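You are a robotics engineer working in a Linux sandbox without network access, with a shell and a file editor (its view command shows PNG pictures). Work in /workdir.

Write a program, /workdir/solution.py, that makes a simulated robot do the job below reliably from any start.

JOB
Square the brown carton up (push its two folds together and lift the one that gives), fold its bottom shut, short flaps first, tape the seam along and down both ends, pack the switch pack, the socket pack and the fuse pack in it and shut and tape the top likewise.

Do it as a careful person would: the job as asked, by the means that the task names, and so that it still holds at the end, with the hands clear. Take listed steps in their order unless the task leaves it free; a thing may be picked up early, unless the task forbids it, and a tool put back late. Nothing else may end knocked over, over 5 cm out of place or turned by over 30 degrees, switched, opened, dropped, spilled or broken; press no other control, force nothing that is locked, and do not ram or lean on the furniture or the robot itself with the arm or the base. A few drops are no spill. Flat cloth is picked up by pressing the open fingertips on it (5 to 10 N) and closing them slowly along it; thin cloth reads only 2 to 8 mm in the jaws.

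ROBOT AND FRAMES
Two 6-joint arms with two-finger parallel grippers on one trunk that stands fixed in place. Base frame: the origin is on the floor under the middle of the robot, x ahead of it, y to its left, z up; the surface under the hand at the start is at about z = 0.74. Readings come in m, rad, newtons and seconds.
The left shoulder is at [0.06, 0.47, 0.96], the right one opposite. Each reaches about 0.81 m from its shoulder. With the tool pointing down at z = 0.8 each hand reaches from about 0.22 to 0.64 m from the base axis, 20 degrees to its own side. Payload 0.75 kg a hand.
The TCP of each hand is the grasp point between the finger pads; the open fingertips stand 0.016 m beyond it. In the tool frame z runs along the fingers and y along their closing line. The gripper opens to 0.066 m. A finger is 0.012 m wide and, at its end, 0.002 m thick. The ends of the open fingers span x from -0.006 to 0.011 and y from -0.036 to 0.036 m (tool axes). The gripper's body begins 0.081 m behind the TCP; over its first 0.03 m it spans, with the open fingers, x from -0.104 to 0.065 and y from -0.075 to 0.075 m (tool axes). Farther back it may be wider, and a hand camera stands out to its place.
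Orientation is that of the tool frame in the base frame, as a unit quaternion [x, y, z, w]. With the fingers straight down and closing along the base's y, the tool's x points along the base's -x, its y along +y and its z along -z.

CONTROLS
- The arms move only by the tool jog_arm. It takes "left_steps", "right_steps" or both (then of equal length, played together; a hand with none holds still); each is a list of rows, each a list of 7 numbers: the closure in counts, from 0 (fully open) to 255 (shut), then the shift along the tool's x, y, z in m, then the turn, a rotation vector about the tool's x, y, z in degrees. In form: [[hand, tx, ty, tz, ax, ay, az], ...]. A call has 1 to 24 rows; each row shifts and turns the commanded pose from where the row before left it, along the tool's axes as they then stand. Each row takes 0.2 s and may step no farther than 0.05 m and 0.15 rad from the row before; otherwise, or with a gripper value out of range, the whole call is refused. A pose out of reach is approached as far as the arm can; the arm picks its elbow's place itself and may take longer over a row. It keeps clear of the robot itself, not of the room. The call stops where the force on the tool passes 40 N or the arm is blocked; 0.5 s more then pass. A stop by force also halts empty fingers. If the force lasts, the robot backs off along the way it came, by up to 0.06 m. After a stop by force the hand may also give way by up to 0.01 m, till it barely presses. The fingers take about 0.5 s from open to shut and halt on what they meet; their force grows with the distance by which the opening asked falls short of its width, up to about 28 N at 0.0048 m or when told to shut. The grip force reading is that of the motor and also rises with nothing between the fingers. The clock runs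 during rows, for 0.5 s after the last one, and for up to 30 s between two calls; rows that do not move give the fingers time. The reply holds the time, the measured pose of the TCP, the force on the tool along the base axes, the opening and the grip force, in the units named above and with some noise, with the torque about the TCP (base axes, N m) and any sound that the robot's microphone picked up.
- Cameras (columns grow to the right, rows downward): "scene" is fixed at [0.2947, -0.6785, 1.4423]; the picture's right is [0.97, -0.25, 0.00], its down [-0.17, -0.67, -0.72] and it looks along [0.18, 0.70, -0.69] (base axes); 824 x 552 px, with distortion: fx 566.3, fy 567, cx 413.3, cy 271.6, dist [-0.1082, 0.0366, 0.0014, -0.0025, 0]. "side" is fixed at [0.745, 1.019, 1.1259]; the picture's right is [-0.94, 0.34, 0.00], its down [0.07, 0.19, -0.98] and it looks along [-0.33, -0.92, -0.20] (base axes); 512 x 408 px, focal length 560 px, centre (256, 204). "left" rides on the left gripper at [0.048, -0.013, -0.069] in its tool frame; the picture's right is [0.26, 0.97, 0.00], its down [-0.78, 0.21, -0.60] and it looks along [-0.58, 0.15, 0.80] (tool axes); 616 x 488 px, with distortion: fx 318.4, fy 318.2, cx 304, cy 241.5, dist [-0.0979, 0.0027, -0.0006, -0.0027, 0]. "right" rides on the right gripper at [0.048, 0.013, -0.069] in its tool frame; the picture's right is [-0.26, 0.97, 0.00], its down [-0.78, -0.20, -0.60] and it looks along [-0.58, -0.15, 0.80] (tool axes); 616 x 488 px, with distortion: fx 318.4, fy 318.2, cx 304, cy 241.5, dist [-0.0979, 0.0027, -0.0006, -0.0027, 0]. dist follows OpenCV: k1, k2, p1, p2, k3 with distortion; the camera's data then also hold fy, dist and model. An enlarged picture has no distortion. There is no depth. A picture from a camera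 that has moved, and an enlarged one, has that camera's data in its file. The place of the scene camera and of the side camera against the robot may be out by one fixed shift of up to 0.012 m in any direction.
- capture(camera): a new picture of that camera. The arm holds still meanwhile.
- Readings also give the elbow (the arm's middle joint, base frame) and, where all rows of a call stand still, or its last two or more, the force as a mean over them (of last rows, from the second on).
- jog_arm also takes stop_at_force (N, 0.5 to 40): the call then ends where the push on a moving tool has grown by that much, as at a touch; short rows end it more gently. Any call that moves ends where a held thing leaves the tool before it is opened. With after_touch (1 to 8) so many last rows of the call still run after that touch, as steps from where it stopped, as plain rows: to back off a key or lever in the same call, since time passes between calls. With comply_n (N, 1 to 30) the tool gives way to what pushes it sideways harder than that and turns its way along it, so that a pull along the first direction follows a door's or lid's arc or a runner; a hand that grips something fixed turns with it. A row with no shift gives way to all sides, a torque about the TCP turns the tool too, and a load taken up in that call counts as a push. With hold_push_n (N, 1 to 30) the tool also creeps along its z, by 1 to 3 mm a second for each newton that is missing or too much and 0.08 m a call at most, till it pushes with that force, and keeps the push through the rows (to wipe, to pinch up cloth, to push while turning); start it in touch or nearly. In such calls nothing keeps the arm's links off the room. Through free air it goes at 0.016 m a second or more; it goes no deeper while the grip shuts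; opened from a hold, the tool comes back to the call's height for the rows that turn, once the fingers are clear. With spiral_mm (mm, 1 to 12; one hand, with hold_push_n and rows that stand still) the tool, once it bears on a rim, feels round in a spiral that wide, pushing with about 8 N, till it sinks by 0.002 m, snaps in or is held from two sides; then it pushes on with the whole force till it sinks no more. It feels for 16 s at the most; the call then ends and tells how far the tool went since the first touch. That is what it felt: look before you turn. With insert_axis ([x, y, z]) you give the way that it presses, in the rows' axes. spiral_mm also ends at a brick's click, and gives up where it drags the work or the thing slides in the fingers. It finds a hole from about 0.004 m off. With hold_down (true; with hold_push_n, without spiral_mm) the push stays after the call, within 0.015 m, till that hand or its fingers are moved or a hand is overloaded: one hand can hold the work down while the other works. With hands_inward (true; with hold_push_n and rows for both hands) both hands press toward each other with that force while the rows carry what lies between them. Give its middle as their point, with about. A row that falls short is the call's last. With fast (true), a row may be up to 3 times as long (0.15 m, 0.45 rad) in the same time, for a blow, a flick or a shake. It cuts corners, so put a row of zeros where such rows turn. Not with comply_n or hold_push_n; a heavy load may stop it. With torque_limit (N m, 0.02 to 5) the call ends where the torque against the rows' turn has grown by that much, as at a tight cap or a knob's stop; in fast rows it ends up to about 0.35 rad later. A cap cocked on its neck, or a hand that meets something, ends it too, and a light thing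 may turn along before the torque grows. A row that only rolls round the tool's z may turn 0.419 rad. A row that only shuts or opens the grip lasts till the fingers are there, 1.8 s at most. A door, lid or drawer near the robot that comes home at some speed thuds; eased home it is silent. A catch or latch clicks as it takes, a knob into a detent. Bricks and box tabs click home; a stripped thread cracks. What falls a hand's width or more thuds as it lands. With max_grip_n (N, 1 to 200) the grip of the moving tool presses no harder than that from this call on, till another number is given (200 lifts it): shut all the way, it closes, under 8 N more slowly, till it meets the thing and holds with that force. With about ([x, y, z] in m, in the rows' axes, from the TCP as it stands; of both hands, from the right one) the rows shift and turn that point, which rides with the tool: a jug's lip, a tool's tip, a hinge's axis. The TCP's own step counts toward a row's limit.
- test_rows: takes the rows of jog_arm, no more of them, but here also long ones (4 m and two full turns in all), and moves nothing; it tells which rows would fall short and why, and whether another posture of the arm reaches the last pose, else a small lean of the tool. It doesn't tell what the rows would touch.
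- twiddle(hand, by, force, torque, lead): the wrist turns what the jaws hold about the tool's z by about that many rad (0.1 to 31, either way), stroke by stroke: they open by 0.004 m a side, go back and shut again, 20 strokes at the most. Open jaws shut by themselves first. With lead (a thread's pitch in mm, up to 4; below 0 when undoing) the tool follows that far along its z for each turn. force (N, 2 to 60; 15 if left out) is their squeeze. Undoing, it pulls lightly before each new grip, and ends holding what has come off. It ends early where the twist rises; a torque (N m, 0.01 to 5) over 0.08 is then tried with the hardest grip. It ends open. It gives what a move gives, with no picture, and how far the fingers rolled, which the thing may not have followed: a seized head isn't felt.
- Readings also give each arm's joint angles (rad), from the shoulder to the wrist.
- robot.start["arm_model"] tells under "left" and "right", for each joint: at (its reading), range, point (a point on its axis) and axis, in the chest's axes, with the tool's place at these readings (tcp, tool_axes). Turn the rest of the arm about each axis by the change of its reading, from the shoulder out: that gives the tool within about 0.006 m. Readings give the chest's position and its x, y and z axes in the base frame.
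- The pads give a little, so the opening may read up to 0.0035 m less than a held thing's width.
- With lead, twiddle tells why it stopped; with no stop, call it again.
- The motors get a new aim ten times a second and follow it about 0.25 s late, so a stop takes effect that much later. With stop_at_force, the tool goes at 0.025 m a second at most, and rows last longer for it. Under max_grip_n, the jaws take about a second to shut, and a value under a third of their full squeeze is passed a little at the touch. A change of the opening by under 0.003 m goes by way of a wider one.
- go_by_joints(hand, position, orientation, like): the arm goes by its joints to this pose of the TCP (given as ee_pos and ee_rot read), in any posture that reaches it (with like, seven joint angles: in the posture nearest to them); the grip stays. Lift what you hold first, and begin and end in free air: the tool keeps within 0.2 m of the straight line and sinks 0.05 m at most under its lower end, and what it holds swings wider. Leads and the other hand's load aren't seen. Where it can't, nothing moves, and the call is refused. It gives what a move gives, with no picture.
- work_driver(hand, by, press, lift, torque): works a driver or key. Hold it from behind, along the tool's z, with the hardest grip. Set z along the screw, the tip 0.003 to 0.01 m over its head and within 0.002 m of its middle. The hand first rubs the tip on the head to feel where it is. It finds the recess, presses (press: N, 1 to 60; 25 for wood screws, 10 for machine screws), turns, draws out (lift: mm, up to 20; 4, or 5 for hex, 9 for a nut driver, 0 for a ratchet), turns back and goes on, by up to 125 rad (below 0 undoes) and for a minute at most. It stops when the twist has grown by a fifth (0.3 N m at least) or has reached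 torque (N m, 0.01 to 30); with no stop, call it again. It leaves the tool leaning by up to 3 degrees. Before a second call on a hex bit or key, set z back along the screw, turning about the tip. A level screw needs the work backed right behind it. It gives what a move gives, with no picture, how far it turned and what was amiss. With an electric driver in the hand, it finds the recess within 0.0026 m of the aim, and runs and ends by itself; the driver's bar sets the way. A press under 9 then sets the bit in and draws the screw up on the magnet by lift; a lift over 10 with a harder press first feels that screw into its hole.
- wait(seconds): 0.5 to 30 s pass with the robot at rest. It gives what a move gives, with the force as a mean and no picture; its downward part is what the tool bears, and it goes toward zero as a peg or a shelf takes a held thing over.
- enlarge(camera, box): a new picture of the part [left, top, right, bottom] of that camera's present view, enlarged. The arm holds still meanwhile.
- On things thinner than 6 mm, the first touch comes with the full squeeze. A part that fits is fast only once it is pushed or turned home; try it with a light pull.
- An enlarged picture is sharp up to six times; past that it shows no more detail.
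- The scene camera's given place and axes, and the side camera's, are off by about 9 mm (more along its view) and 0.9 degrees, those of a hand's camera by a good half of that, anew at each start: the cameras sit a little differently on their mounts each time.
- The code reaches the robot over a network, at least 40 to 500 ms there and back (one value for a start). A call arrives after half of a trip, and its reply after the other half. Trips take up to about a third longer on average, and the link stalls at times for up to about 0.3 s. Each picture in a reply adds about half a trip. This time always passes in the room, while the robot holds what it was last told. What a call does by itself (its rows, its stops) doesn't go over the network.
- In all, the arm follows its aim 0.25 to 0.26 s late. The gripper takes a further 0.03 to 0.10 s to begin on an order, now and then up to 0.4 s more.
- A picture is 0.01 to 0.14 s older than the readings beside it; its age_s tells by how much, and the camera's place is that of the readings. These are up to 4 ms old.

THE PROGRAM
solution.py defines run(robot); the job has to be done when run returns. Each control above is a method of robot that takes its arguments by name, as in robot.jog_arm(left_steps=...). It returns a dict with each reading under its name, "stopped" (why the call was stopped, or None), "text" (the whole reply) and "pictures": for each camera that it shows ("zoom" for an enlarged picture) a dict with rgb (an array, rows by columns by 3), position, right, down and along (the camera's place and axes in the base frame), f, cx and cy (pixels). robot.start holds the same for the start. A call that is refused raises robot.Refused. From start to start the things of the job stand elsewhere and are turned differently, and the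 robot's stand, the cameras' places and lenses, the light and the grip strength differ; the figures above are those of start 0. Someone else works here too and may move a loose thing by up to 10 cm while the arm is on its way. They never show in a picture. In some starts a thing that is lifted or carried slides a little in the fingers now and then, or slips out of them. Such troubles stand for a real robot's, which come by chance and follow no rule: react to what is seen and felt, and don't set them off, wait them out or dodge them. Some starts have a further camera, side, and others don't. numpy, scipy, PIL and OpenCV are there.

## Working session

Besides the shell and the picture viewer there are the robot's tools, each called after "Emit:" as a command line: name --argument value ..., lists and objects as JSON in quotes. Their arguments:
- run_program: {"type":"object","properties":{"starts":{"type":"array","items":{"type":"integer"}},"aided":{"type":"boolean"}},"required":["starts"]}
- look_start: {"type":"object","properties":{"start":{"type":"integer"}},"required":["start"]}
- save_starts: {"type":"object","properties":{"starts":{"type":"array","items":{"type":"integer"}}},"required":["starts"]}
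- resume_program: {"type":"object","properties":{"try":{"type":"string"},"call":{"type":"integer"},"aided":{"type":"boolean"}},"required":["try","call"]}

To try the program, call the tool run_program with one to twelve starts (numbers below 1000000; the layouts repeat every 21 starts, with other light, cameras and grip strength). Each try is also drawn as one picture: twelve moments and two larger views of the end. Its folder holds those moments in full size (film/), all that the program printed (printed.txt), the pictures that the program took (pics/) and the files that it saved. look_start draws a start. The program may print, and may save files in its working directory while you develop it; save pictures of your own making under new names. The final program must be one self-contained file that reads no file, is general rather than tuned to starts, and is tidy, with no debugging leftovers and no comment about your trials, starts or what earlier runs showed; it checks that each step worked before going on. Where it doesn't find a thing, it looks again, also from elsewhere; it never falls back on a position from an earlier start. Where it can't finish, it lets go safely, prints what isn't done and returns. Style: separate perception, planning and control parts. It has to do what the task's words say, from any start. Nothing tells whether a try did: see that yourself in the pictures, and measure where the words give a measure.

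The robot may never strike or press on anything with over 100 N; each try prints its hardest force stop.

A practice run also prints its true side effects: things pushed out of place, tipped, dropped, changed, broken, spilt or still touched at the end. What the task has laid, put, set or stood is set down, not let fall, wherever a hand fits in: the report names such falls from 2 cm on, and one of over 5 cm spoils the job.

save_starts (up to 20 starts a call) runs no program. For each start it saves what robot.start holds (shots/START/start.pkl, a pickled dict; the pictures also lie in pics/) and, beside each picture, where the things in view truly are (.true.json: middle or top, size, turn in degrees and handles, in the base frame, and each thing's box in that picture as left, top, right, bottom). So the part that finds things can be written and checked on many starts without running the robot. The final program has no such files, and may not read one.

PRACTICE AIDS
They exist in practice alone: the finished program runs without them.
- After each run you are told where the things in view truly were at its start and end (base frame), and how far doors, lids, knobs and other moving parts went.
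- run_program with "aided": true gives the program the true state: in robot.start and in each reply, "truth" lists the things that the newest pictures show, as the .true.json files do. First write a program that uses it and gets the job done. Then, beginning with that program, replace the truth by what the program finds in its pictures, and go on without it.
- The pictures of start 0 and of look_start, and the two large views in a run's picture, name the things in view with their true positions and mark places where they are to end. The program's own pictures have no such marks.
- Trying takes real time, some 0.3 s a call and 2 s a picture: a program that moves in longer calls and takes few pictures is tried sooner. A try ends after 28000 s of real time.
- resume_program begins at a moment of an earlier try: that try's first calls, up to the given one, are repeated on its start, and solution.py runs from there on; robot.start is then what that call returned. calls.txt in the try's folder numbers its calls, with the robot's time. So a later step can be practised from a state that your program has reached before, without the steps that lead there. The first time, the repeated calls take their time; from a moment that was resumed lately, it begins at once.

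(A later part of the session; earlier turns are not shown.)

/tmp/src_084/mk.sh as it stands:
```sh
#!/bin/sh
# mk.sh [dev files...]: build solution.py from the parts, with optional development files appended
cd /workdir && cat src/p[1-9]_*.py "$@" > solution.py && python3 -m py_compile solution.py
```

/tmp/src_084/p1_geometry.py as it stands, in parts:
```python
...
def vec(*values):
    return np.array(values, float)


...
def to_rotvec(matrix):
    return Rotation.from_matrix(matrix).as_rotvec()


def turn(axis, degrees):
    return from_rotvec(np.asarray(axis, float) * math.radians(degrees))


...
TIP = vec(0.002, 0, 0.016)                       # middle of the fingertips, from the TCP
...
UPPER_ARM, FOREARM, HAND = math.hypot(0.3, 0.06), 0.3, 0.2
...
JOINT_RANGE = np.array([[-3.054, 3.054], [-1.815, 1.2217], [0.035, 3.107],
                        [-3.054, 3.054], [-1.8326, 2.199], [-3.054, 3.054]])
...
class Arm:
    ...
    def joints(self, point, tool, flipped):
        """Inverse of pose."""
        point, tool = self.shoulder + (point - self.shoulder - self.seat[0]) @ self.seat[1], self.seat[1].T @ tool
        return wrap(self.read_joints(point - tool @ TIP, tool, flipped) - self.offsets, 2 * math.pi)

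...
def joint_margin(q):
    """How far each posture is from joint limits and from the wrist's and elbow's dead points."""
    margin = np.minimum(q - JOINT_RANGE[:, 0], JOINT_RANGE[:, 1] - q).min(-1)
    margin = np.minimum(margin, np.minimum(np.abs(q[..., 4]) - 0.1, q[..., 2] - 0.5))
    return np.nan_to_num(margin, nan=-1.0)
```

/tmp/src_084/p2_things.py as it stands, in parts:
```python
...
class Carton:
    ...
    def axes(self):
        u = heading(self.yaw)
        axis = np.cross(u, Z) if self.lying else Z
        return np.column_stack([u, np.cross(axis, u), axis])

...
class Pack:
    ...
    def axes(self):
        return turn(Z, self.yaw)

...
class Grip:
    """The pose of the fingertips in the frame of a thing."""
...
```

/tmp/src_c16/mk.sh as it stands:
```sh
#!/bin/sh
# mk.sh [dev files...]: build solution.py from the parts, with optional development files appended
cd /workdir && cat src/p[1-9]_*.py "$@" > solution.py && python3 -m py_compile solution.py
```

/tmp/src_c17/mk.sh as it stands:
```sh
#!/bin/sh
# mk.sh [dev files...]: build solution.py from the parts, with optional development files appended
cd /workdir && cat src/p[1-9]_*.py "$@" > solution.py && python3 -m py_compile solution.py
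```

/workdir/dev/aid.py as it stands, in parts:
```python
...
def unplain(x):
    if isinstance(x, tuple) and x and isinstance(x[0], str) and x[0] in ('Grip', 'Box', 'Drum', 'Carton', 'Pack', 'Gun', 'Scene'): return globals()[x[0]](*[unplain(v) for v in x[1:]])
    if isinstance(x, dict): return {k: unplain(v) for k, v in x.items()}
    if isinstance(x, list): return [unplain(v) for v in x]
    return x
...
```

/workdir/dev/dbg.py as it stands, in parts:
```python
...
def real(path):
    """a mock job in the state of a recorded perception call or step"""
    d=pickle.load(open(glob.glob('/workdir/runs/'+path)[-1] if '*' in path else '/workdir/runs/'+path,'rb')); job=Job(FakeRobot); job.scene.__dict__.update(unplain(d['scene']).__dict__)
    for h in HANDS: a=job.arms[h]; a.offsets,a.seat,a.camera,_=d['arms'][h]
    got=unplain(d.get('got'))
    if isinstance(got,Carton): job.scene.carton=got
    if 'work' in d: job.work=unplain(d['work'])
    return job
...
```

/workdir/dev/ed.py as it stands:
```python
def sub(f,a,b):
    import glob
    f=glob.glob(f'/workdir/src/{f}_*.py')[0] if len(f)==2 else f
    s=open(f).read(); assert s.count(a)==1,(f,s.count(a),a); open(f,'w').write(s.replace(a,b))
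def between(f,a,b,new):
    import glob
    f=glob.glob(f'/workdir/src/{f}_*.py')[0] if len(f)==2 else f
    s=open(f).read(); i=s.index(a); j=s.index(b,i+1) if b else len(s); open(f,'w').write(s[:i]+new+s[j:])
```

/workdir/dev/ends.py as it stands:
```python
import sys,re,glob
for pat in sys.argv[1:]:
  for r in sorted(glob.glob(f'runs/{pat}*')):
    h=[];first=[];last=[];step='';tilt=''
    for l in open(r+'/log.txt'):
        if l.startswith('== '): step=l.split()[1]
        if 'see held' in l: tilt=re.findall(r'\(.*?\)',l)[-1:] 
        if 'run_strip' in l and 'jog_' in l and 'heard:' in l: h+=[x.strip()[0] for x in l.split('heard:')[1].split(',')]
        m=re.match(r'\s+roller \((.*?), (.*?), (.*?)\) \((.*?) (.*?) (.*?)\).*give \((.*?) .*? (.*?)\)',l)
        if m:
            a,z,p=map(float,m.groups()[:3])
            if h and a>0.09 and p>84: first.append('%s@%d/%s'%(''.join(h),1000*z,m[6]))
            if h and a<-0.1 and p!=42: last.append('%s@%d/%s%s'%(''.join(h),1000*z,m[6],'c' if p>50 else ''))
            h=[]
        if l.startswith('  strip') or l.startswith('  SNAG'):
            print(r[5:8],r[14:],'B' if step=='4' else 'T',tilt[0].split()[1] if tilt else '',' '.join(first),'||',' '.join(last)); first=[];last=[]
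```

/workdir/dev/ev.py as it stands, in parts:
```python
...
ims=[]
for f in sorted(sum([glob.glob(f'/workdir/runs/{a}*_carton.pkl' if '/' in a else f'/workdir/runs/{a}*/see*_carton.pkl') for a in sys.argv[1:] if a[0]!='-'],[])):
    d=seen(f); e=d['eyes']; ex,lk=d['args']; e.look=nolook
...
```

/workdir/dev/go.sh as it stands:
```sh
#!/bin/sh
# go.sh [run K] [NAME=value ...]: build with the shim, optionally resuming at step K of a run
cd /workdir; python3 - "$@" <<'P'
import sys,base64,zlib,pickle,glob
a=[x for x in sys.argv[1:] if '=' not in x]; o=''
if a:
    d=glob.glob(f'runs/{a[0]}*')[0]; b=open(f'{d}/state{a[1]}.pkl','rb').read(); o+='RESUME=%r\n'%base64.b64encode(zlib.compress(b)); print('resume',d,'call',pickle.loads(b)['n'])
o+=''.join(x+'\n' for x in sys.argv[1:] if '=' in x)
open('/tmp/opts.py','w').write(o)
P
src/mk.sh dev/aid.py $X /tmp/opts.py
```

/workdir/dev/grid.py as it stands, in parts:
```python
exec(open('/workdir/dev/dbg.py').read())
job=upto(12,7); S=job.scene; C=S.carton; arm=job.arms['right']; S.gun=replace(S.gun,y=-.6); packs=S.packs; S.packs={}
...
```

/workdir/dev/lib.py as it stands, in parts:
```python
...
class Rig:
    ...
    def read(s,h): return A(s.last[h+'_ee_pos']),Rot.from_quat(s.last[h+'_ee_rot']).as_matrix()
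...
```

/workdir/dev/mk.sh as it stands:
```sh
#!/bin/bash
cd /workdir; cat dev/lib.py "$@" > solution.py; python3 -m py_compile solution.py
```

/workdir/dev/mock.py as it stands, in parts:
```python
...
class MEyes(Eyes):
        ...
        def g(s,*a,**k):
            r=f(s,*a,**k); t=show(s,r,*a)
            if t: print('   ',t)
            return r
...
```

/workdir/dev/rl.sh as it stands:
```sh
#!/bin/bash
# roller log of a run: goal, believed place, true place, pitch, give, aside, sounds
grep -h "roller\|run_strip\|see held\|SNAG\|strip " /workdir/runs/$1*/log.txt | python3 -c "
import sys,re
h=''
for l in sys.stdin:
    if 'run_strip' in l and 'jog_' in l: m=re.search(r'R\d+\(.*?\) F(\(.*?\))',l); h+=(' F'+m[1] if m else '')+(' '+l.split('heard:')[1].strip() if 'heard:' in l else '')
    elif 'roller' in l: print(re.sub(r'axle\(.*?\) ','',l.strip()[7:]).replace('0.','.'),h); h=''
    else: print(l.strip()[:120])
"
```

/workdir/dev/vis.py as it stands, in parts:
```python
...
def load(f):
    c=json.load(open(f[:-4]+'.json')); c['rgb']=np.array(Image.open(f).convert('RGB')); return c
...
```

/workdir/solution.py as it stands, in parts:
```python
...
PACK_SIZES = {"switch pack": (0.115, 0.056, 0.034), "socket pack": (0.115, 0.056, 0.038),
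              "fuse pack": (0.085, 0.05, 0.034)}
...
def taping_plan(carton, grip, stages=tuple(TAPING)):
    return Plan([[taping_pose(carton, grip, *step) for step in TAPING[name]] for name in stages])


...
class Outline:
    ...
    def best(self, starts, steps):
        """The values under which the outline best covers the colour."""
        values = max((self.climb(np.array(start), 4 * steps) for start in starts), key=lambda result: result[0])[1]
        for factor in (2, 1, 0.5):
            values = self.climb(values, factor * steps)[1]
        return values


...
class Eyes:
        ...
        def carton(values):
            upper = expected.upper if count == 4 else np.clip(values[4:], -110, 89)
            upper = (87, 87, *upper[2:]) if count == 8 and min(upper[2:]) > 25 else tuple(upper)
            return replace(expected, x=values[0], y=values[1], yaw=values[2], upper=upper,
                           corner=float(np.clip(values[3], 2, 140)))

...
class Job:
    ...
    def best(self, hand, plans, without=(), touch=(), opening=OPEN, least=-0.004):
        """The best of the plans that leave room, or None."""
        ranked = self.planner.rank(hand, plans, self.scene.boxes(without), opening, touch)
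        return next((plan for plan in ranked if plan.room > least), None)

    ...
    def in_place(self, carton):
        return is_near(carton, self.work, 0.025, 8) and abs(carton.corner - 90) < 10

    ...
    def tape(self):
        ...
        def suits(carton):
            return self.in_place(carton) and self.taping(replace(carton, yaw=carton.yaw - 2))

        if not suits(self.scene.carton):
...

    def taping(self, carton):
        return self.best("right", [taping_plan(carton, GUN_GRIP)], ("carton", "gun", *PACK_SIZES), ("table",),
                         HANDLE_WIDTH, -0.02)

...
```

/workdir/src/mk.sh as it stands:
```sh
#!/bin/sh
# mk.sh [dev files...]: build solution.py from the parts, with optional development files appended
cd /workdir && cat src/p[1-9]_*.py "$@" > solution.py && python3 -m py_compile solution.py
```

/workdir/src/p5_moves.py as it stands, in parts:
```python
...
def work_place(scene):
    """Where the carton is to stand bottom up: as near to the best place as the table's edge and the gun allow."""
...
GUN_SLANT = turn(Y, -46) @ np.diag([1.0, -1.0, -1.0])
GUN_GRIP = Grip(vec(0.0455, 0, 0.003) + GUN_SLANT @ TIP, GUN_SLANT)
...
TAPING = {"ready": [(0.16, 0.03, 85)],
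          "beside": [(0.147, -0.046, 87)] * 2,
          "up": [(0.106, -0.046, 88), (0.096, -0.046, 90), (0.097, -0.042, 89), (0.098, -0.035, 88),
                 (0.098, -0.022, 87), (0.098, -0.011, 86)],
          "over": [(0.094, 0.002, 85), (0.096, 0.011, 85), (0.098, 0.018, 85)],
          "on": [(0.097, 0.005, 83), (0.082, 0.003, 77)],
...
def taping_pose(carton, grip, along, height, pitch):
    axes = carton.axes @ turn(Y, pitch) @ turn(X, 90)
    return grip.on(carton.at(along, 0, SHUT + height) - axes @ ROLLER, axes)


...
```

```bash
cd /workdir; python3 dev/ends.py 085 | cut -c5-; grep "see carton" runs/085_start79/log.txt | tail -7; dev/rl.sh 085_start79 | awk '/see held/{n++} n>=5' | head -56 | cut -c1-110
```

```text
76 B 4 r@-46/-47 r@-35/-39 r@-11/-14 r@11/12 || r@-7/-14 r@-17/-22 r@-37/-39 s@-42/-44c
76 T 5 r@-46/-47 r@-35/-38 r@-11/-14 r@11/13 || r@-7/-14 r@-12/-18 r@-37/-38 s@-42/-45c
77 B 10 r@-46/-48 r@-22/-25 r@-11/-14 || r@0/2 r@-7/-16 r@-32/-36 s@-42/-47c
77 T 2 rsr@-46/-47 sr@-42/-44 r@-22/-24 r@-11/-13 r@11/12 || r@-7/-13 r@-17/-21 r@-37/-39 s@-42/-45c
78 B -0 r@-35/-37 r@-22/-26 r@-11/-15 || r@0/11 r@-12/-18 r@-32/-34 s@-42/-44c
78 T -0 r@-46/-46 r@-35/-37 r@-11/-14 r@2/5 || r@-7/-14 r@-17/-18 r@-37/-38 s@-42/-45c
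79 B 11 r@-46/-50 r@-22/-26 r@-11/-14 || r@-7/-16 r@-37/-39 s@-42/-46c
79 T 10 r@-46/-50 r@-22/-26 r@-11/-14 r@11/13 || 
79 T 10 r@-46/-48 sr@-35/-39 r@-22/-26 r@-11/-15 || 
79 T 11 r@-46/-49 r@-22/-25 r@-11/-15 || 
79 T 10 rsr@-46/-48 sr@-42/-45 r@-22/-25 r@-11/-14 || 
80 B -1 r@-46/-47 r@-35/-37 r@-11/-14 || r@-7/-15 r@-32/-36 s@-42/-47c
80 T 3 r@-46/-49 sr@-42/-43 r@-22/-23 r@-11/-13 || r@-7/-15 r@-12/-20 r@-32/-37 s@-42/-46c
81 B 4 r@-46/-45 r@-22/-24 r@-11/-13 r@11/10 || r@0/4 r@-7/-14 r@-12/-18 r@-37/-39 s@-42/-45c
81 T -0 r@-46/-46 r@-35/-38 r@-11/-13 || r@-7/-15 r@-12/-18 r@-37/-38 s@-42/-46c
82 B -0 r@-46/-47 r@-35/-38 r@-11/-14 || r@-12/-17 r@-37/-39 s@-42/-44c
82 T 1 r@-46/-46 r@-35/-37 r@-11/-13 || r@-7/-13 r@-12/-18 r@-37/-38 s@-42/-45c
83 B 4 r@-46/-46 r@-35/-39 r@-11/-14 || r@-7/-14 r@-12/-18 r@-37/-39 s@-42/-44c
83 T 3 r@-46/-47 r@-35/-39 r@-11/-14 r@2/4 || r@-12/-20 r@-32/-35 s@-42/-46c
84 B 2 r@-46/-48 r@-22/-26 r@-11/-15 || r@-7/-13 r@-12/-17 r@-37/-39 s@-42/-45c
84 T 2 r@-46/-47 r@-35/-37 r@-11/-14 r@2/4 || r@-7/-15 r@-12/-18 r@-37/-37 s@-42/-46c
85 B -1 r@-46/-47 r@-22/-26 r@-11/-15 || r@0/12 r@-7/-13 r@-12/-16 r@-37/-38 s@-42/-45c
85 T -0 r@-46/-48 r@-35/-37 r@-11/-14 r@11/12 || r@-7/-14 r@-12/-18 r@-37/-38 s@-42/-45c
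420 see carton n2 q[0.83] 2s (381 -76) -47.0 c92 (84 75 -17 16)
455 see carton n2 q[0.69] 1s (380 -76) -46.0 c91 (87 87 53 56)
471 see carton n2 q[0.85] 1s (380 -76) -46.4 c90 (87 87 53 56)
529 see carton n2 q[0.74] 1s (379 -75) -46.3 c91 (90 90 90 90)
588 see carton n2 q[0.74] 1s (379 -74) -46.1 c90 (90 90 90 90)
634 see carton n2 q[0.75] 1s (378 -73) -46.3 c91 (90 90 90 90)
685 see carton n2 q[0.77] 1s (379 -73) -46.0 c89 (87 87 89 89)
471 see held n2 q[] 0s (2 -0 -2)(1 10 1)
(.147, -.046, 87) (149 -2 -47)  give (0 0 0) aside -6  F(-1 -1 -2)
(.147, -.046, 87) (148 -4 -49)  give (0 0 0) aside -6  F(8 6 -5)
(.106, -.046, 88) (126 -5 -49)  give (7 0 0) aside -5  F(12 5 -4) F(11 3 -4)
(.096, -.046, 90) (126 -4 -50)  give (21 0 0) aside -4  F(-3 -6 -5) rip F(13 2 -5) F(12 1 -6)
(.097, -.042, 89) (126 -4 -46)  give (21 0 0) aside -4  F(8 -2 -10)
(.098, -.035, 88) (126 -5 -40)  give (21 0 0) aside -3  F(6 -3 -11)
(.098, -.022, 87) (126 -4 -26)  give (21 0 0) aside -4  F(7 -3 -10) rip
(.098, -.011, 86) (126 -3 -14)  give (21 0 0) aside -4  F(7 -2 -10) rip
(.094, .002, 85) (112 -0 4)  give (11 0 0) aside -7  F(4 -1 -6)
(.096, .011, 85) (102 -4 13)  give (11 0 0) aside -7  F(2 1 -9) rip
(.098, .018, 85) (98 -4 19)  give (11 0 0) aside -7  F(-2 -0 -9)
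(.097, .005, 83) (99 2 12)  give (11 0 0) aside -11  F(2 1 5) rip
(.082, .003, 77) (86 -3 12)  give (11 0 0) aside -12  F(1 -1 4)
(.068, .003, 72) (70 -4 12)  give (11 0 0) aside -12  F(-2 -4 1) rip
(.05, .002, 70) (55 -5 12)  give (11 0 0) aside -11  F(-2 -7 -1) rip
(.028, .002, 70) (35 -4 12)  give (11 0 0) aside -11  F(-2 -10 -0) rip
(0, .001, 65) (7 -4 12)  give (11 0 0) aside -12  F(-2 -9 1) rip, rip
(-.03, 0, 60) (-24 -5 12)  give (11 0 0) aside -11  F(0 -10 -0) rip
(-.06, -.001, 52) (-53 -3 12)  give (11 0 1) aside -12  F(1 -11 -0) rip, rip
(-.09, -.002, 45) (-83 -6 12)  give (11 0 3) aside -10  F(1 -15 0)
(-.107, -.002, 42) (-100 -5 12)  give (11 0 3) aside -10  F(2 -17 0)
(-.121, 0, 40) (-124 -7 4)  give (11 0 3) aside -7  F(1 -9 -4)
(-.14, -.007, 37) (-124 -7 5)  give (11 0 3) aside -5  F(0 -4 -2)
e roller does not get round the corner |rrr|r|rrrr|rrrrr|| (-124 -7 5) (11 0 3) 
529 see held n2 q[] 1s (-0 0 0)(0 10 0)
(.147, -.046, 87) (148 0 -45)  give (0 0 8) aside -7  F(0 0 -1)
(.147, -.046, 87) (147 -5 -50)  give (0 0 8) aside -6  F(9 7 -4)
(.106, -.046, 88) (126 -6 -49)  give (3 0 8) aside -5  F(11 4 -5)
(.096, -.046, 90) (126 -3 -48)  give (19 0 8) aside -6  F(-5 -6 -6) rip F(12 2 -4) F(14 3 -5)
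(.097, -.042, 89) (126 -5 -45)  give (19 0 8) aside -5  F(7 -2 -10)
(.098, -.035, 88) (126 -4 -39)  give (19 0 8) aside -5  F(6 -4 -10) snap, rip
(.098, -.022, 87) (126 -4 -26)  give (20 0 8) aside -5  F(7 -3 -11) rip
(.098, -.011, 86) (126 -3 -14)  give (20 0 8) aside -6  F(8 -3 -11)
(.098, -.011, 86) (126 -3 -15)  give (20 0 4) aside -6  F(6 -3 -10) rip
(.094, .002, 85) (116 -5 -1)  give (10 0 4) aside -6  F(5 -2 -10)
(.096, .011, 85) (108 -4 11)  give (10 0 4) aside -6  F(2 -0 -10)
(.098, .018, 85) (102 -3 17)  give (10 0 4) aside -7  F(0 0 -10)
(.097, .005, 83) (100 6 12)  give (10 0 1) aside -14  F(5 3 9) rip
(.082, .003, 77) (85 -5 12)  give (10 0 1) aside -13  F(7 6 2)
(.068, .003, 72) (71 -4 12)  give (10 0 0) aside -13  F(-2 -5 0) rip
(.05, .002, 70) (54 -4 12)  give (10 0 1) aside -13  F(-2 -6 0) rip
(.028, .002, 70) (33 -4 12)  give (10 0 1) aside -14  F(-2 -8 -1) rip
(0, .001, 65) (5 -5 12)  give (10 0 0) aside -13  F(-1 -9 1) rip, rip
(-.03, 0, 60) (-25 -5 12)  give (10 0 0) aside -12  F(-0 -10 -1) rip
(-.06, -.001, 52) (-54 -6 12)  give (10 0 1) aside -11  F(0 -11 -1) rip, rip
(-.09, -.002, 45) (-84 -7 12)  give (10 0 2) aside -9  F(0 -16 -0) rip
(-.107, -.002, 42) (-101 -4 12)  give (10 0 2) aside -9  F(2 -17 -1) rip
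(-.121, 0, 40) (-124 -8 3)  give (10 0 2) aside -7  F(1 -6 -2)
(-.14, -.007, 37) (-124 -9 2)  give (10 0 2) aside -3  F(2 -12 -4)
e roller does not get round the corner |rsrr|r||rrrr|rrrrrr|r| (-124 -9 2) (10 0 2) 
588 see held n2 q[] 1s (2 0 -1)(-0 11 0)
(.147, -.046, 87) (148 -7 -46)  give (0 0 2) aside -10  F(0 -1 -1)
(.147, -.046, 87) (149 -10 -48)  give (0 0 2) aside -10  F(9 4 -3)
(.106, -.046, 88) (126 -9 -48)  give (5 0 2) aside -10  F(12 5 -5) F(13 4 -5)
(.096, -.046, 90) (126 -9 -49)  give (19 0 2) aside -9  F(1 -3 -2) rip F(0 -8 -3) F(12 0 -4)
```

```bash
cd /workdir; cat dev/dbg.py | head -30; grep -n "def within_reach" -A22 src/p1_geometry.py; grep -n "def joints" -A28 src/p1_geometry.py; grep -n "def joint_margin" -A8 src/p1_geometry.py; grep -n "^WORK\|def work_place\|def packing_place" -A12 src/p5_moves.py | head -60; grep -n "class Grip" -A32 src/p2_things.py; grep -n "GUN_GRIP\|GUN_SLANT" src/p[25]*.py | head
```

```text
__name__='x'
exec(open('/workdir/dev/mock.py').read())
Control,Eyes=MControl,MEyes
def upto(n,k):
    global N; N=n; job=Job(FakeRobot)
    for name,f in job.steps()[:k]: f()
    return job
def why(job,h,plans,without=(),touch=(),opening=OPEN,n=6):
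    arm=job.arms[h]; out=[]; boxes=job.scene.boxes(without)
    for i,p in enumerate(plans):
        P,T=interpolate([x for s in p.stages for x in s])
        for fl in (False,True):
            q=arm.joints(P,T,fl); m=joint_margin(q); k=m.argmin(); jump=np.nanmax(np.abs(np.diff(q,axis=0)),initial=0)
            g=[(job.planner.clearance(h,q,[b] if b else [],opening,touch).min(),b.name if b else 'table') for b in [None]+boxes]; g=min(g,key=lambda x:x[0])
            kk=job.planner.clearance(h,q,boxes,opening,touch).argmin()
            out.append((min(m.min(),.6-jump),i,fl,k,len(q),q[k],g,kk))
    out.sort(key=lambda o:-o[0])
    for o in out[:n]: print(h,'m %.2f'%o[0],o[1:5],o[5],'gap %.3f'%o[6][0],o[6][1],o[7])
def real(path):
    """a mock job in the state of a recorded perception call or step"""
    d=pickle.load(open(glob.glob('/workdir/runs/'+path)[-1] if '*' in path else '/workdir/runs/'+path,'rb')); job=Job(FakeRobot); job.scene.__dict__.update(unplain(d['scene']).__dict__)
    for h in HANDS: a=job.arms[h]; a.offsets,a.seat,a.camera,_=d['arms'][h]
    got=unplain(d.get('got'))
    if isinstance(got,Carton): job.scene.carton=got
    if 'work' in d: job.work=unplain(d['work'])
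    return job
def plot(scenes,name='a',extra=None):
    ims=[]
    for i,S in enumerate(scenes):
        im=np.full((300,400,3),255,np.uint8); px=lambda p:np.int32(np.c_[(.42-p[:,1]),(.87-p[:,0])]/.0025)
295:    def within_reach(self, point, tool, reach=0.578):
296-        """The tool, leant about its fingertips toward the shoulder as far as reach demands."""
297-        home = self.shoulder + self.seat[0] - point
298-        for _ in range(90):
299-            if np.linalg.norm(home + (HAND + TIP[2]) * tool[:, 2]) <= reach:
300-                break
301-            tool = turn(unit(np.cross(-tool[:, 2], home)), 0.6) @ tool
302-        return tool
303-
304-
305-def joint_margin(q):
306-    """How far each posture is from joint limits and from the wrist's and elbow's dead points."""
307-    margin = np.minimum(q - JOINT_RANGE[:, 0], JOINT_RANGE[:, 1] - q).min(-1)
308-    margin = np.minimum(margin, np.minimum(np.abs(q[..., 4]) - 0.1, q[..., 2] - 0.5))
309-    return np.nan_to_num(margin, nan=-1.0)
263:    def joints(self, point, tool, flipped):
264-        """Inverse of pose."""
265-        point, tool = self.shoulder + (point - self.shoulder - self.seat[0]) @ self.seat[1], self.seat[1].T @ tool
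266-        return wrap(self.read_joints(point - tool @ TIP, tool, flipped) - self.offsets, 2 * math.pi)
267-
268-    def torques(self, q, push):
269-        """Torques on each joint: that of gravity, and that which a push of the fingertips brings."""
270-        elbow, wrist, base, fore, rolled, tool = self.chain(q)
271-        axes = [self.mirror * Z, base[:, 1], base[:, 1], self.mirror * fore[:, 2], rolled[:, 1],
272-                self.mirror * tool[:, 2]]
273-        pivots = [self.shoulder, self.shoulder, elbow, wrist, wrist, wrist]
274-        masses = [(1, 0.8, self.shoulder + 0.68 * (elbow - self.shoulder)),
275-                  (2, 0.32, elbow + 0.35 * (wrist - elbow)), (3, 0.41, elbow + 0.85 * (wrist - elbow)),
276-                  (4, 0.12, wrist + 0.04 * tool[:, 2]), (5, 0.6, wrist + tool @ vec(-0.01, 0, 0.1)),
277-                  (5, self.load[0], wrist + tool @ (HAND * Z + self.load[1]))]
278-        moments = [sum(mass * (centre - pivot) for link, mass, centre in masses if link >= j)
279-                   for j, pivot in enumerate(pivots)]
280-        levers = wrist + tool @ (HAND * Z + TIP) - np.array(pivots)
281-        return (np.array([9.81 * np.cross(Z, np.array(moments)), np.cross(push, levers)]) * np.array(axes)).sum(-1)
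282-
283-    def spheres(self, q, opening=OPEN):
284-        """Centres and radii of spheres that cover fingers, hand, forearm, upper arm and load."""
285-        elbow, wrist, *_, tool = self.chain(q + self.offsets)
286-        finger = FINGER_SPHERES + vec(0, opening / 2, 0, 0)
287-        local = np.vstack([finger, finger * vec(1, -1, 1, 1), BODY_SPHERES * vec(1, self.mirror, 1, 1), self.held])
288-        hand = (wrist + HAND * tool[..., 2])[..., None, :] + local[:, :3] @ np.swapaxes(tool, -1, -2)
289-        share = np.linspace(0, 0.84, 6)[:, None]
290-        fore = elbow[..., None, :] + (wrist - elbow)[..., None, :] * share
291-        upper = elbow[..., None, :] + (self.shoulder - elbow)[..., None, :] * share[1:5]
305:def joint_margin(q):
306-    """How far each posture is from joint limits and from the wrist's and elbow's dead points."""
307-    margin = np.minimum(q - JOINT_RANGE[:, 0], JOINT_RANGE[:, 1] - q).min(-1)
308-    margin = np.minimum(margin, np.minimum(np.abs(q[..., 4]) - 0.1, q[..., 2] - 0.5))
309-    return np.nan_to_num(margin, nan=-1.0)
8:WORK = Carton(0.38, -0.09, -40, lying=False, corner=90)    # both hands reach all sides of it here
9-RELAY = block("relay", (0.49, -0.05, 0), (0.6, 0.07, 1))    # where the right hand leaves a pack for the left
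10-LANE = 0.33                                      # how far from the flat carton's middle the hands reach out low
11-PACKING_LEAN = {"switch pack": 30, "socket pack": 30, "fuse pack": 10}
12-
13-
14-def outline(half):
15-    """Points round a rectangle, at a height at which the packs and the gun are met."""
16-    return Box("", vec(0, 0, 0), np.eye(3), vec(*half[:2], 0)).edges(0.012)[0][::2] * vec(*half[:2], 0) + 0.765 * Z
17-
18-
19-def laid(points, places):
20-    """The points moved to each place (x, y, yaw)."""
--
62:def work_place(scene):
63-    """Where the carton is to stand bottom up: as near to the best place as the table's edge and the gun allow."""
64-    def room(carton):
65-        ground = carton.ground()
66-        return min(gap(laid(outline(ground.half), vec(carton.x, carton.y, carton.yaw)), scene.gun.boxes()), 0.07)
67-
68-    x = max(WORK.x, scene.table.corners()[:, 0].min() + 0.095)
69-    return max((replace(WORK, x=x, y=WORK.y + 0.01 * k, yaw=WORK.yaw + 1.5 * k) for k in range(5)), key=room)
70-
71-
72:def packing_place(work):
73-    """Where the carton is to stand on its bottom, which suits the left hand better."""
74-    ahead = max(0.004, work.x - WORK.x - 0.02)
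75-    return replace(work, x=WORK.x + ahead, y=max(work.y, WORK.y + 0.02 + ahead / 2), yaw=WORK.yaw - 3)
76-
77-
78-def work_zone(work):
79-    """The ground that the standing carton and the hands at its ends take."""
80-    return [carton.ground().grown(by) for carton in (work, packing_place(work)) for by in (0.025, vec(0.07, -0.025, 0))]
81-
82-
83-def squaring_zone(flat):
84-    """The ground that the flat carton and the hands at its folds take."""
155:class Grip:
156-    """The pose of the fingertips in the frame of a thing."""
157-    point: np.ndarray
158-    axes: np.ndarray
159-
160-    def on(self, centre, axes):
161-        """The fingertips' pose when the thing has this one."""
162-        return centre + axes @ self.point, axes @ self.axes
163-
164-    def carried(self, point, tool):
165-        """The thing's pose when the fingertips have this one."""
166-        axes = tool @ self.axes.T
167-        return point - axes @ self.point, axes
168-
169-    def in_tool(self, points):
170-        return (points - self.point) @ self.axes + TIP
171-
172-    def spheres(self, spheres):
173-        return np.column_stack([self.in_tool(spheres[:, :3]), spheres[:, 3]])
174-
175-
176-@dataclass
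177-class Scene:
178-    """What is known to stand on the table."""
179-    carton: Carton = None
180-    gun: Gun = None
181-    packs: dict = field(default_factory=dict)
182-    fixtures: list = field(default_factory=list)
183-    table: Box = None                            # a tall box with the table top's outline
184-
185-    def boxes(self, without=()):
186-        things = [thing for thing in (self.carton, self.gun, *self.packs.values()) if thing is not None]
187-        boxes = [box for thing in things for box in thing.boxes()] + self.fixtures + [PLATFORM]
src/p5_moves.py:379:GUN_SLANT = turn(Y, -46) @ np.diag([1.0, -1.0, -1.0])
src/p5_moves.py:380:GUN_GRIP = Grip(vec(0.0455, 0, 0.003) + GUN_SLANT @ TIP, GUN_SLANT)
src/p5_moves.py:387:        point, tool = GUN_GRIP.on(gun.centre, gun.axes)
```

```bash
cd /workdir; cat > /tmp/r.py <<'P'
exec(open('/workdir/dev/dbg.py').read())
np.set_printoptions(precision=2,suppress=True,linewidth=200)
print(JOINT_RANGE.T)
job=real('085_start79/see471_carton.pkl'); d=pickle.load(open('runs/085_start79/see471_held.pkl','rb')); g=unplain(d['got']); c=job.scene.carton; arm=job.arms['right']
def row(c,g,along,h,pitch,give=0.011,aside=-0.007):
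    p,t=taping_pose(c,g,along,h,pitch); p=p+c.axes@vec(-give,aside,-0.003)
    qs=[arm.joints(p,t,f) for f in (False,True)]; q=max(qs,key=joint_margin)
    return q,joint_margin(q),np.linalg.norm(arm.shoulder+arm.seat[0]-p+(HAND+TIP[2])*t[:,2])
for nm in ('along','last','round','down','cut'):
    for s in TAPING[nm][-1:] if nm in('along','down') else TAPING[nm]:
        print(nm,s,*['%s m%.2f r%.3f |'%row(c,gg,*s,give=gv) for gg,gv in ((g,.011),(GUN_GRIP,0))])
for pitch in (37,40,43,46,50): print(pitch,'%s m%.2f r%.3f'%row(c,g,-.14,-.007,pitch))
print()
for f in sorted(glob.glob('runs/08[45]_*/see*_held.pkl')):
    d=pickle.load(open(f,'rb'))
    if d['args'][3]!='gun' or d['got'] is None: continue
    job=real(f[5:].replace('held','carton')); arm=job.arms['right']; c=job.scene.carton; g=unplain(d['got'])
    q,m,r=row(c,g,-.14,-.007,37,0)
    if m<.15: print(f[5:23],'%.0f %.0f %.0f'%(c.x*1e3,c.y*1e3,c.yaw),'tilt %.0f'%np.degrees(to_rotvec(GUN_GRIP.axes.T@g.axes))[1],q,'m%.2f r%.3f'%(m,r))
P
OMP_NUM_THREADS=1 python3 /tmp/r.py
```

```text
[[-3.05 -1.81  0.04 -3.05 -1.83 -3.05]
 [ 3.05  1.22  3.11  3.05  2.2   3.05]]
along (-0.09, -0.002, 45) [ 1.61  0.77  0.88 -1.03  1.51  0.6 ] m0.38 r0.570 | [ 1.61  0.61  1.23 -1.15  1.27  0.76] m0.61 r0.527 |
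last (-0.107, -0.002, 42) [ 1.65  0.92  0.66 -1.06  1.61  0.52] m0.16 r0.588 | [ 1.65  0.71  1.09 -1.16  1.34  0.71] m0.51 r0.545 |
round (-0.121, 0, 40) [ 1.67  1.12  0.28 -1.12  1.74  0.36] m-0.22 r0.604 | [ 1.68  0.79  0.97 -1.17  1.4   0.66] m0.43 r0.560 |
round (-0.14, -0.007, 37) [1.71  nan  nan  nan  nan  nan] m-1.00 r0.624 | [ 1.71  0.93  0.77 -1.2   1.48  0.59] m0.27 r0.580 |
down (-0.105, -0.047, 35) [ 1.68  1.11  0.54 -1.14  1.65  0.53] m0.04 r0.596 | [ 1.68  0.88  1.04 -1.24  1.38  0.75] m0.35 r0.552 |
cut (-0.126, -0.042, 60) [ 1.55  0.63  1.1  -0.86  1.29  0.75] m0.59 r0.544 | [ 1.55  0.51  1.38 -1.03  1.06  0.91] m0.71 r0.503 |
cut (-0.16, -0.038, 62) [ 1.58  0.7   0.96 -0.83  1.35  0.73] m0.46 r0.562 | [ 1.59  0.56  1.26 -0.99  1.1   0.9 ] m0.66 r0.521 |
cut (-0.165, 0.07, 66) [ 1.56  0.73  0.51 -0.77  1.62  0.47] m0.01 r0.597 | [ 1.57  0.48  1.01 -0.87  1.27  0.65] m0.51 r0.556 |
37 [1.71  nan  nan  nan  nan  nan] m-1.00 r0.624
40 [1.69  nan  nan  nan  nan  nan] m-1.00 r0.616
43 [1.68  nan  nan  nan  nan  nan] m-1.00 r0.609
46 [ 1.66  1.04  0.39 -1.03  1.69  0.45] m-0.11 r0.602
50 [ 1.64  0.89  0.62 -0.97  1.59  0.55] m0.12 r0.591

085_start79/see471 380 -76 -46 tilt 10 [1.7 nan nan nan nan nan] m-1.00 r0.615
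085_start79/see529 379 -75 -46 tilt 10 [1.69  nan  nan  nan  nan  nan] m-1.00 r0.615
085_start79/see588 379 -74 -46 tilt 11 [1.7 nan nan nan nan nan] m-1.00 r0.617
085_start79/see634 378 -73 -46 tilt 10 [1.7 nan nan nan nan nan] m-1.00 r0.616
```

```bash
cd /workdir; sed -n 376,384p src/p5_moves.py; cat > /tmp/r.py <<'P'
exec(open('/workdir/dev/dbg.py').read())
np.set_printoptions(precision=2,suppress=True,linewidth=200)
SAG=Grip(GUN_GRIP.point+GUN_SLANT@vec(.002,0,-.002),GUN_SLANT@turn(Y,11))
def r(c,g,along=-.14,h=-.007,pitch=37,give=0,aside=-0.007):
    p,t=taping_pose(c,g,along,h,pitch); p=p+c.axes@vec(-give,aside,-0.003)
    return 1e3*np.linalg.norm(arm.shoulder+arm.seat[0]-p+(HAND+TIP[2])*t[:,2])
for run in sorted(glob.glob('runs/08[245]_*')):
    o=run[5:8]+' '+run[-2:]
    for k in (4,11):
        try: job=real(f'{run[5:]}/state{k}.pkl')
        except FileNotFoundError: continue
        arm=job.arms['right']; c=job.scene.carton
        o+=' | %.0f %.0f %.0f r%.0f'%(c.x*1e3,c.y*1e3,c.yaw,r(c,SAG))
    o+=' work r%.0f'%r(work_place(job.scene),SAG)
    for f in sorted(glob.glob(run+'/see*_held.pkl')):
        d=pickle.load(open(f,'rb'))
        if d['args'][3]!='gun' or d['got'] is None: continue
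        c=unplain(pickle.load(open(f.replace('held','carton'),'rb'))['got']); o+=' used %.0f/%.0f'%(r(c,unplain(d['got'])),r(c,SAG))
    print(o)
P
OMP_NUM_THREADS=1 python3 /tmp/r.py
```

```text
# The hand slants along the gun's handle, so that the handle's end bears on the palm.
GUN_SLANT = turn(Y, -46) @ np.diag([1.0, -1.0, -1.0])
GUN_GRIP = Grip(vec(0.0455, 0, 0.003) + GUN_SLANT @ TIP, GUN_SLANT)


def gun_plans(gun):
    """The hand may come a little askew; the jaws then draw the gun into line."""
082 49 | 380 -89 -36 r564 | 378 -75 -47 r625 work r586 used 534/563 used 537/566
082 54 | 381 -86 -37 r568 work r584 used 529/567
082 55 | 386 -79 -36 r566 | 384 -62 -47 r634 work r580 used 541/564 used 536/561
082 56 | 384 -87 -36 r559 | 381 -79 -46 r611 work r582 used 559/558 used 614/610
082 57 | 385 -85 -37 r575 | 382 -69 -43 r605 work r586 used 539/575 used 569/606
082 58 | 389 -84 -36 r566 work r585 used 548/568
082 59 | 381 -59 -35 r582 | 382 -66 -47 r633 work r585 used 576/585 used 571/572 used 569/571
082 60 | 380 -90 -38 r575 | 384 -70 -47 r624 work r585 used 548/575 used 569/570 used 551/568
082 61 | 381 -83 -36 r566 | 371 -74 -48 r626 work r583 used 527/566 used 535/563
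082 62 | 383 -86 -36 r563 | 380 -81 -49 r624 work r580 used 544/562 used 568/567
082 63 | 379 -87 -37 r568 | 368 -76 -46 r617 work r583 used 563/567 used 535/566
082 64 | 382 -85 -37 r570 | 377 -72 -43 r603 work r585 used 567/572 used 603/605
084 58 | 386 -82 -36 r565 | 385 -68 -45 r617 work r583 used 530/566 used 532/556
084 65 | 441 -79 -34 r553 | 416 -50 -49 r654 work r579 used 526/551 used 531/550
084 66 | 380 -81 -38 r577 | 379 -71 -45 r609 work r579 used 537/574 used 568/607
084 67 | 377 -89 -36 r558 | 378 -70 -46 r619 work r584 used 558/558 used 558/556
084 68 | 386 -82 -35 r564 | 379 -74 -47 r627 work r587 used 561/564 used 570/572
084 69 | 381 -86 -36 r566 | 364 -77 -50 r641 work r585 used 562/565 used 571/568
084 70 | 384 -80 -36 r568 | 377 -76 -46 r616 work r584 used 531/565 used 584/615
084 71 | 385 -88 -37 r565 | 374 -75 -47 r624 work r585 used 568/568 used 563/564
084 72 | 386 -82 -36 r563 | 380 -69 -47 r623 work r582 used 555/562 used 563/564
084 73 | 384 -86 -35 r561 | 383 -72 -46 r620 work r586 used 524/560 used 534/571
084 74 | 451 -80 -35 r556 | 422 -50 -50 r660 work r576 used 549/550 used 543/559
084 75 | 384 -81 -37 r576 | 389 -66 -45 r617 work r586 used 575/574 used 548/569
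085 76 | 384 -83 -38 r572 | 380 -66 -47 r626 work r580 used 547/571 used 540/558
085 77 | 381 -86 -35 r558 | 380 -70 -46 r618 work r584 used 555/557 used 533/563
085 78 | 382 -84 -38 r579 | 383 -71 -46 r622 work r585 used 540/578 used 533/571
085 79 | 380 -88 -38 r574 | 380 -76 -46 r615 work r584 used 576/576 used 615/617 used 615/617 used 617/617 used 616/619
085 80 | 385 -69 -35 r575 | 377 -74 -48 r631 work r585 used 529/572 used 543/569
085 81 | 383 -85 -37 r574 | 379 -69 -49 r639 work r587 used 544/572 used 532/572
085 82 | 382 -88 -37 r565 | 380 -69 -47 r625 work r583 used 524/565 used 528/564
085 83 | 381 -84 -38 r574 | 377 -69 -47 r626 work r580 used 549/574 used 535/562
085 84 | 389 -79 -37 r574 | 375 -65 -48 r636 work r583 used 540/573 used 533/565
085 85 | 392 -78 -37 r574 | 382 -69 -44 r608 work r584 used 530/575 used 569/605
```

```bash
cd /workdir; python3 - <<'P'
exec(open('dev/ed.py').read())
sub('p5','''+ GUN_SLANT @ TIP, GUN_SLANT)
''','''+ GUN_SLANT @ TIP, GUN_SLANT)
SAGGED_GRIP = Grip(GUN_GRIP.point, GUN_SLANT @ turn(Y, 12))    # so far the gun may sink in the fingers
''')
sub('p9','''            return self.in_place(carton) and self.taping(replace(carton, yaw=carton.yaw - 2))
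''','''            askew = replace(carton, yaw=carton.yaw - 2)
            return self.in_place(carton) and self.taping(askew) and self.taping(askew, SAGGED_GRIP, ("round",))
''')
sub('p9','''    def taping(self, carton):
        return self.best("right", [taping_plan(carton, GUN_GRIP)], ("carton", "gun", *PACK_SIZES), ("table",),''','''    def taping(self, carton, grip=GUN_GRIP, stages=tuple(TAPING)):
        return self.best("right", [taping_plan(carton, grip, stages)], ("carton", "gun", *PACK_SIZES), ("table",),''')
P
dev/go.sh TRUST=True
cat > /tmp/r.py <<'P'
exec(open('/workdir/dev/dbg.py').read())
def suits(job,c):
    a=replace(c,yaw=c.yaw-2); return '%d%d'%(bool(job.taping(a)),bool(job.taping(a,SAGGED_GRIP,("round",))))
for run in sorted(glob.glob('runs/08[245]_*')):
    o=run[-2:]+':'
    for k in (4,11):
        try: job=real(f'{run[5:]}/state{k}.pkl')
        except FileNotFoundError: continue
        o+=suits(job,job.scene.carton)+'/'
    o+=suits(job,unplain(pickle.load(open(sorted(glob.glob(run+'/see*_carton.pkl'))[-1],'rb'))['got']))
    print(o,end='  ')
P
OMP_NUM_THREADS=1 python3 /tmp/r.py; echo; src/mk.sh; awk 'length>120 {print FILENAME": "FNR}' solution.py; grep -nEi "trial|start [0-9]|earlier run|debug|todo|pickle|open\(|truth|print\(" solution.py; python3 -m pyflakes solution.py 2>&1 | head; head -30 solution.py
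```

```text
49:11/00/11  54:11/11  55:11/00/11  56:11/10/10  57:10/10/10  58:11/10  59:10/00/11  60:10/00/11  61:11/00/11  62:11/00/11  63:11/00/11  64:11/10/10  58:11/00/11  65:11/00/11  66:10/10/10  67:11/00/11  68:11/00/11  69:11/00/11  70:11/10/10  71:11/00/11  72:11/00/11  73:11/00/11  74:11/00/11  75:10/00/11  76:11/00/11  77:11/00/11  78:10/00/11  79:11/10/00  80:10/00/11  81:10/00/11  82:11/00/11  83:10/00/11  84:10/00/11  85:10/10/10  
1770:                while (trial := self.sums(values + sign * step, self.evidence).sum()) > score + 2:
1771:                    values, score = values + sign * step, trial
1839:        def misses(trial):
1840:            points = edge_points(make(trial))
1844:        def residuals(trial):
1845:            return np.r_[softened(misses(trial), reach / 3, weight), (trial - start) / spread,
1846:                         further(trial) if further else ()]
1943:                                    further=lambda trial: calibration.residuals(trial[:count]))
2020:        def evidence(trial):
2021:            solids = trial.boxes()
2025:            return edge_evidence(flap, solids, others, views) - astray - 0.15 * abs(trial.upper[side] - expected)
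2054:            values, quality = self.fit(lambda trial: carton(trial).boxes(), starts,
2083:        values, quality = self.fit(lambda trial: thing(trial).boxes(), starts, vec(0.002, 0.002, 1.5),
2744:        print(f"Stopped: {trouble}. Not done: {'; '.join(name for name, _ in steps)}.")
2748:        print(f"The hands could not be cleared: {trouble}.")
python3.13: No module named pyflakes
"""Square up a flat carton, fold and tape its bottom, pack three packs, fold and tape its top.

Parts: geometry, models of the robot and the things, control, planning, perception, the job.
Lengths are in metres; angles in degrees, except joint angles, which are in radians.
"""
import itertools
import math
from dataclasses import dataclass, field, replace
from functools import cached_property

import cv2
import numpy as np
from scipy import ndimage
from scipy.optimize import least_squares
from scipy.spatial.transform import Rotation


class Failure(Exception):
    """A step could not be done."""


class Slip(Failure):
    """A thing has left the hand that carried it."""


class Snag(Failure):
    """A tool does not get on with its work."""


# ======================================================================================
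```

```bash
cd /workdir; python3 - <<'P'
exec(open('dev/ed.py').read())
sub('p5','GUN_SLANT @ turn(Y, 12))','GUN_SLANT @ turn(Y, 11))')
sub('p9','self.taping(askew, SAGGED_GRIP','self.taping(carton, SAGGED_GRIP')
P
dev/go.sh TRUST=True; sed -i 's/job.taping(a,SAGGED/job.taping(c,SAGGED/' /tmp/r.py; cat >> /tmp/r.py <<'P'
print()
job=real('085_start79/state11.pkl')
for y in (-.09,-.075): print([(yaw,suits(job,replace(job.scene.carton,x=.38,y=y,yaw=yaw))) for yaw in range(-45,-33)])
P
OMP_NUM_THREADS=1 python3 /tmp/r.py
```

```text
49:11/00/11  54:11/11  55:11/00/11  56:11/10/10  57:11/10/10  58:11/10  59:11/00/11  60:11/00/11  61:11/00/11  62:11/00/11  63:11/00/11  64:11/10/10  58:11/00/11  65:11/00/11  66:11/10/10  67:11/00/11  68:11/00/11  69:11/00/11  70:11/10/10  71:11/00/11  72:11/00/11  73:11/00/11  74:11/00/11  75:11/00/11  76:11/00/11  77:11/00/11  78:11/00/11  79:11/10/00  80:11/00/11  81:11/00/11  82:11/00/11  83:11/00/11  84:11/00/11  85:11/10/10  
[(-45, '10'), (-44, '11'), (-43, '11'), (-42, '11'), (-41, '11'), (-40, '11'), (-39, '11'), (-38, '11'), (-37, '11'), (-36, '11'), (-35, '11'), (-34, '11')]
[(-45, '10'), (-44, '10'), (-43, '10'), (-42, '10'), (-41, '11'), (-40, '11'), (-39, '11'), (-38, '11'), (-37, '11'), (-36, '11'), (-35, '11'), (-34, '11')]
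```

```bash
cd /workdir; src/mk.sh; cp solution.py /tmp/final_a.py; rm -rf /tmp/src_a; cp -r src /tmp/src_a; wc -l solution.py; tail -22 solution.py
```

```text
2748 solution.py
        """Lay down what is held and take both hands clear."""
        try:
            if self.set_down is not None:
                self.set_down()
        finally:
            for hand in HANDS:
                self.mover.park(hand)


def run(robot):
    job = Job(robot)
    steps = job.steps()
    try:
        while steps:
            steps[0][1]()
            steps.pop(0)
    except (Failure, robot.Refused) as trouble:
        print(f"Stopped: {trouble}. Not done: {'; '.join(name for name, _ in steps)}.")
    try:
        job.withdraw()
    except (Failure, robot.Refused) as trouble:
        print(f"The hands could not be cleared: {trouble}.")
```

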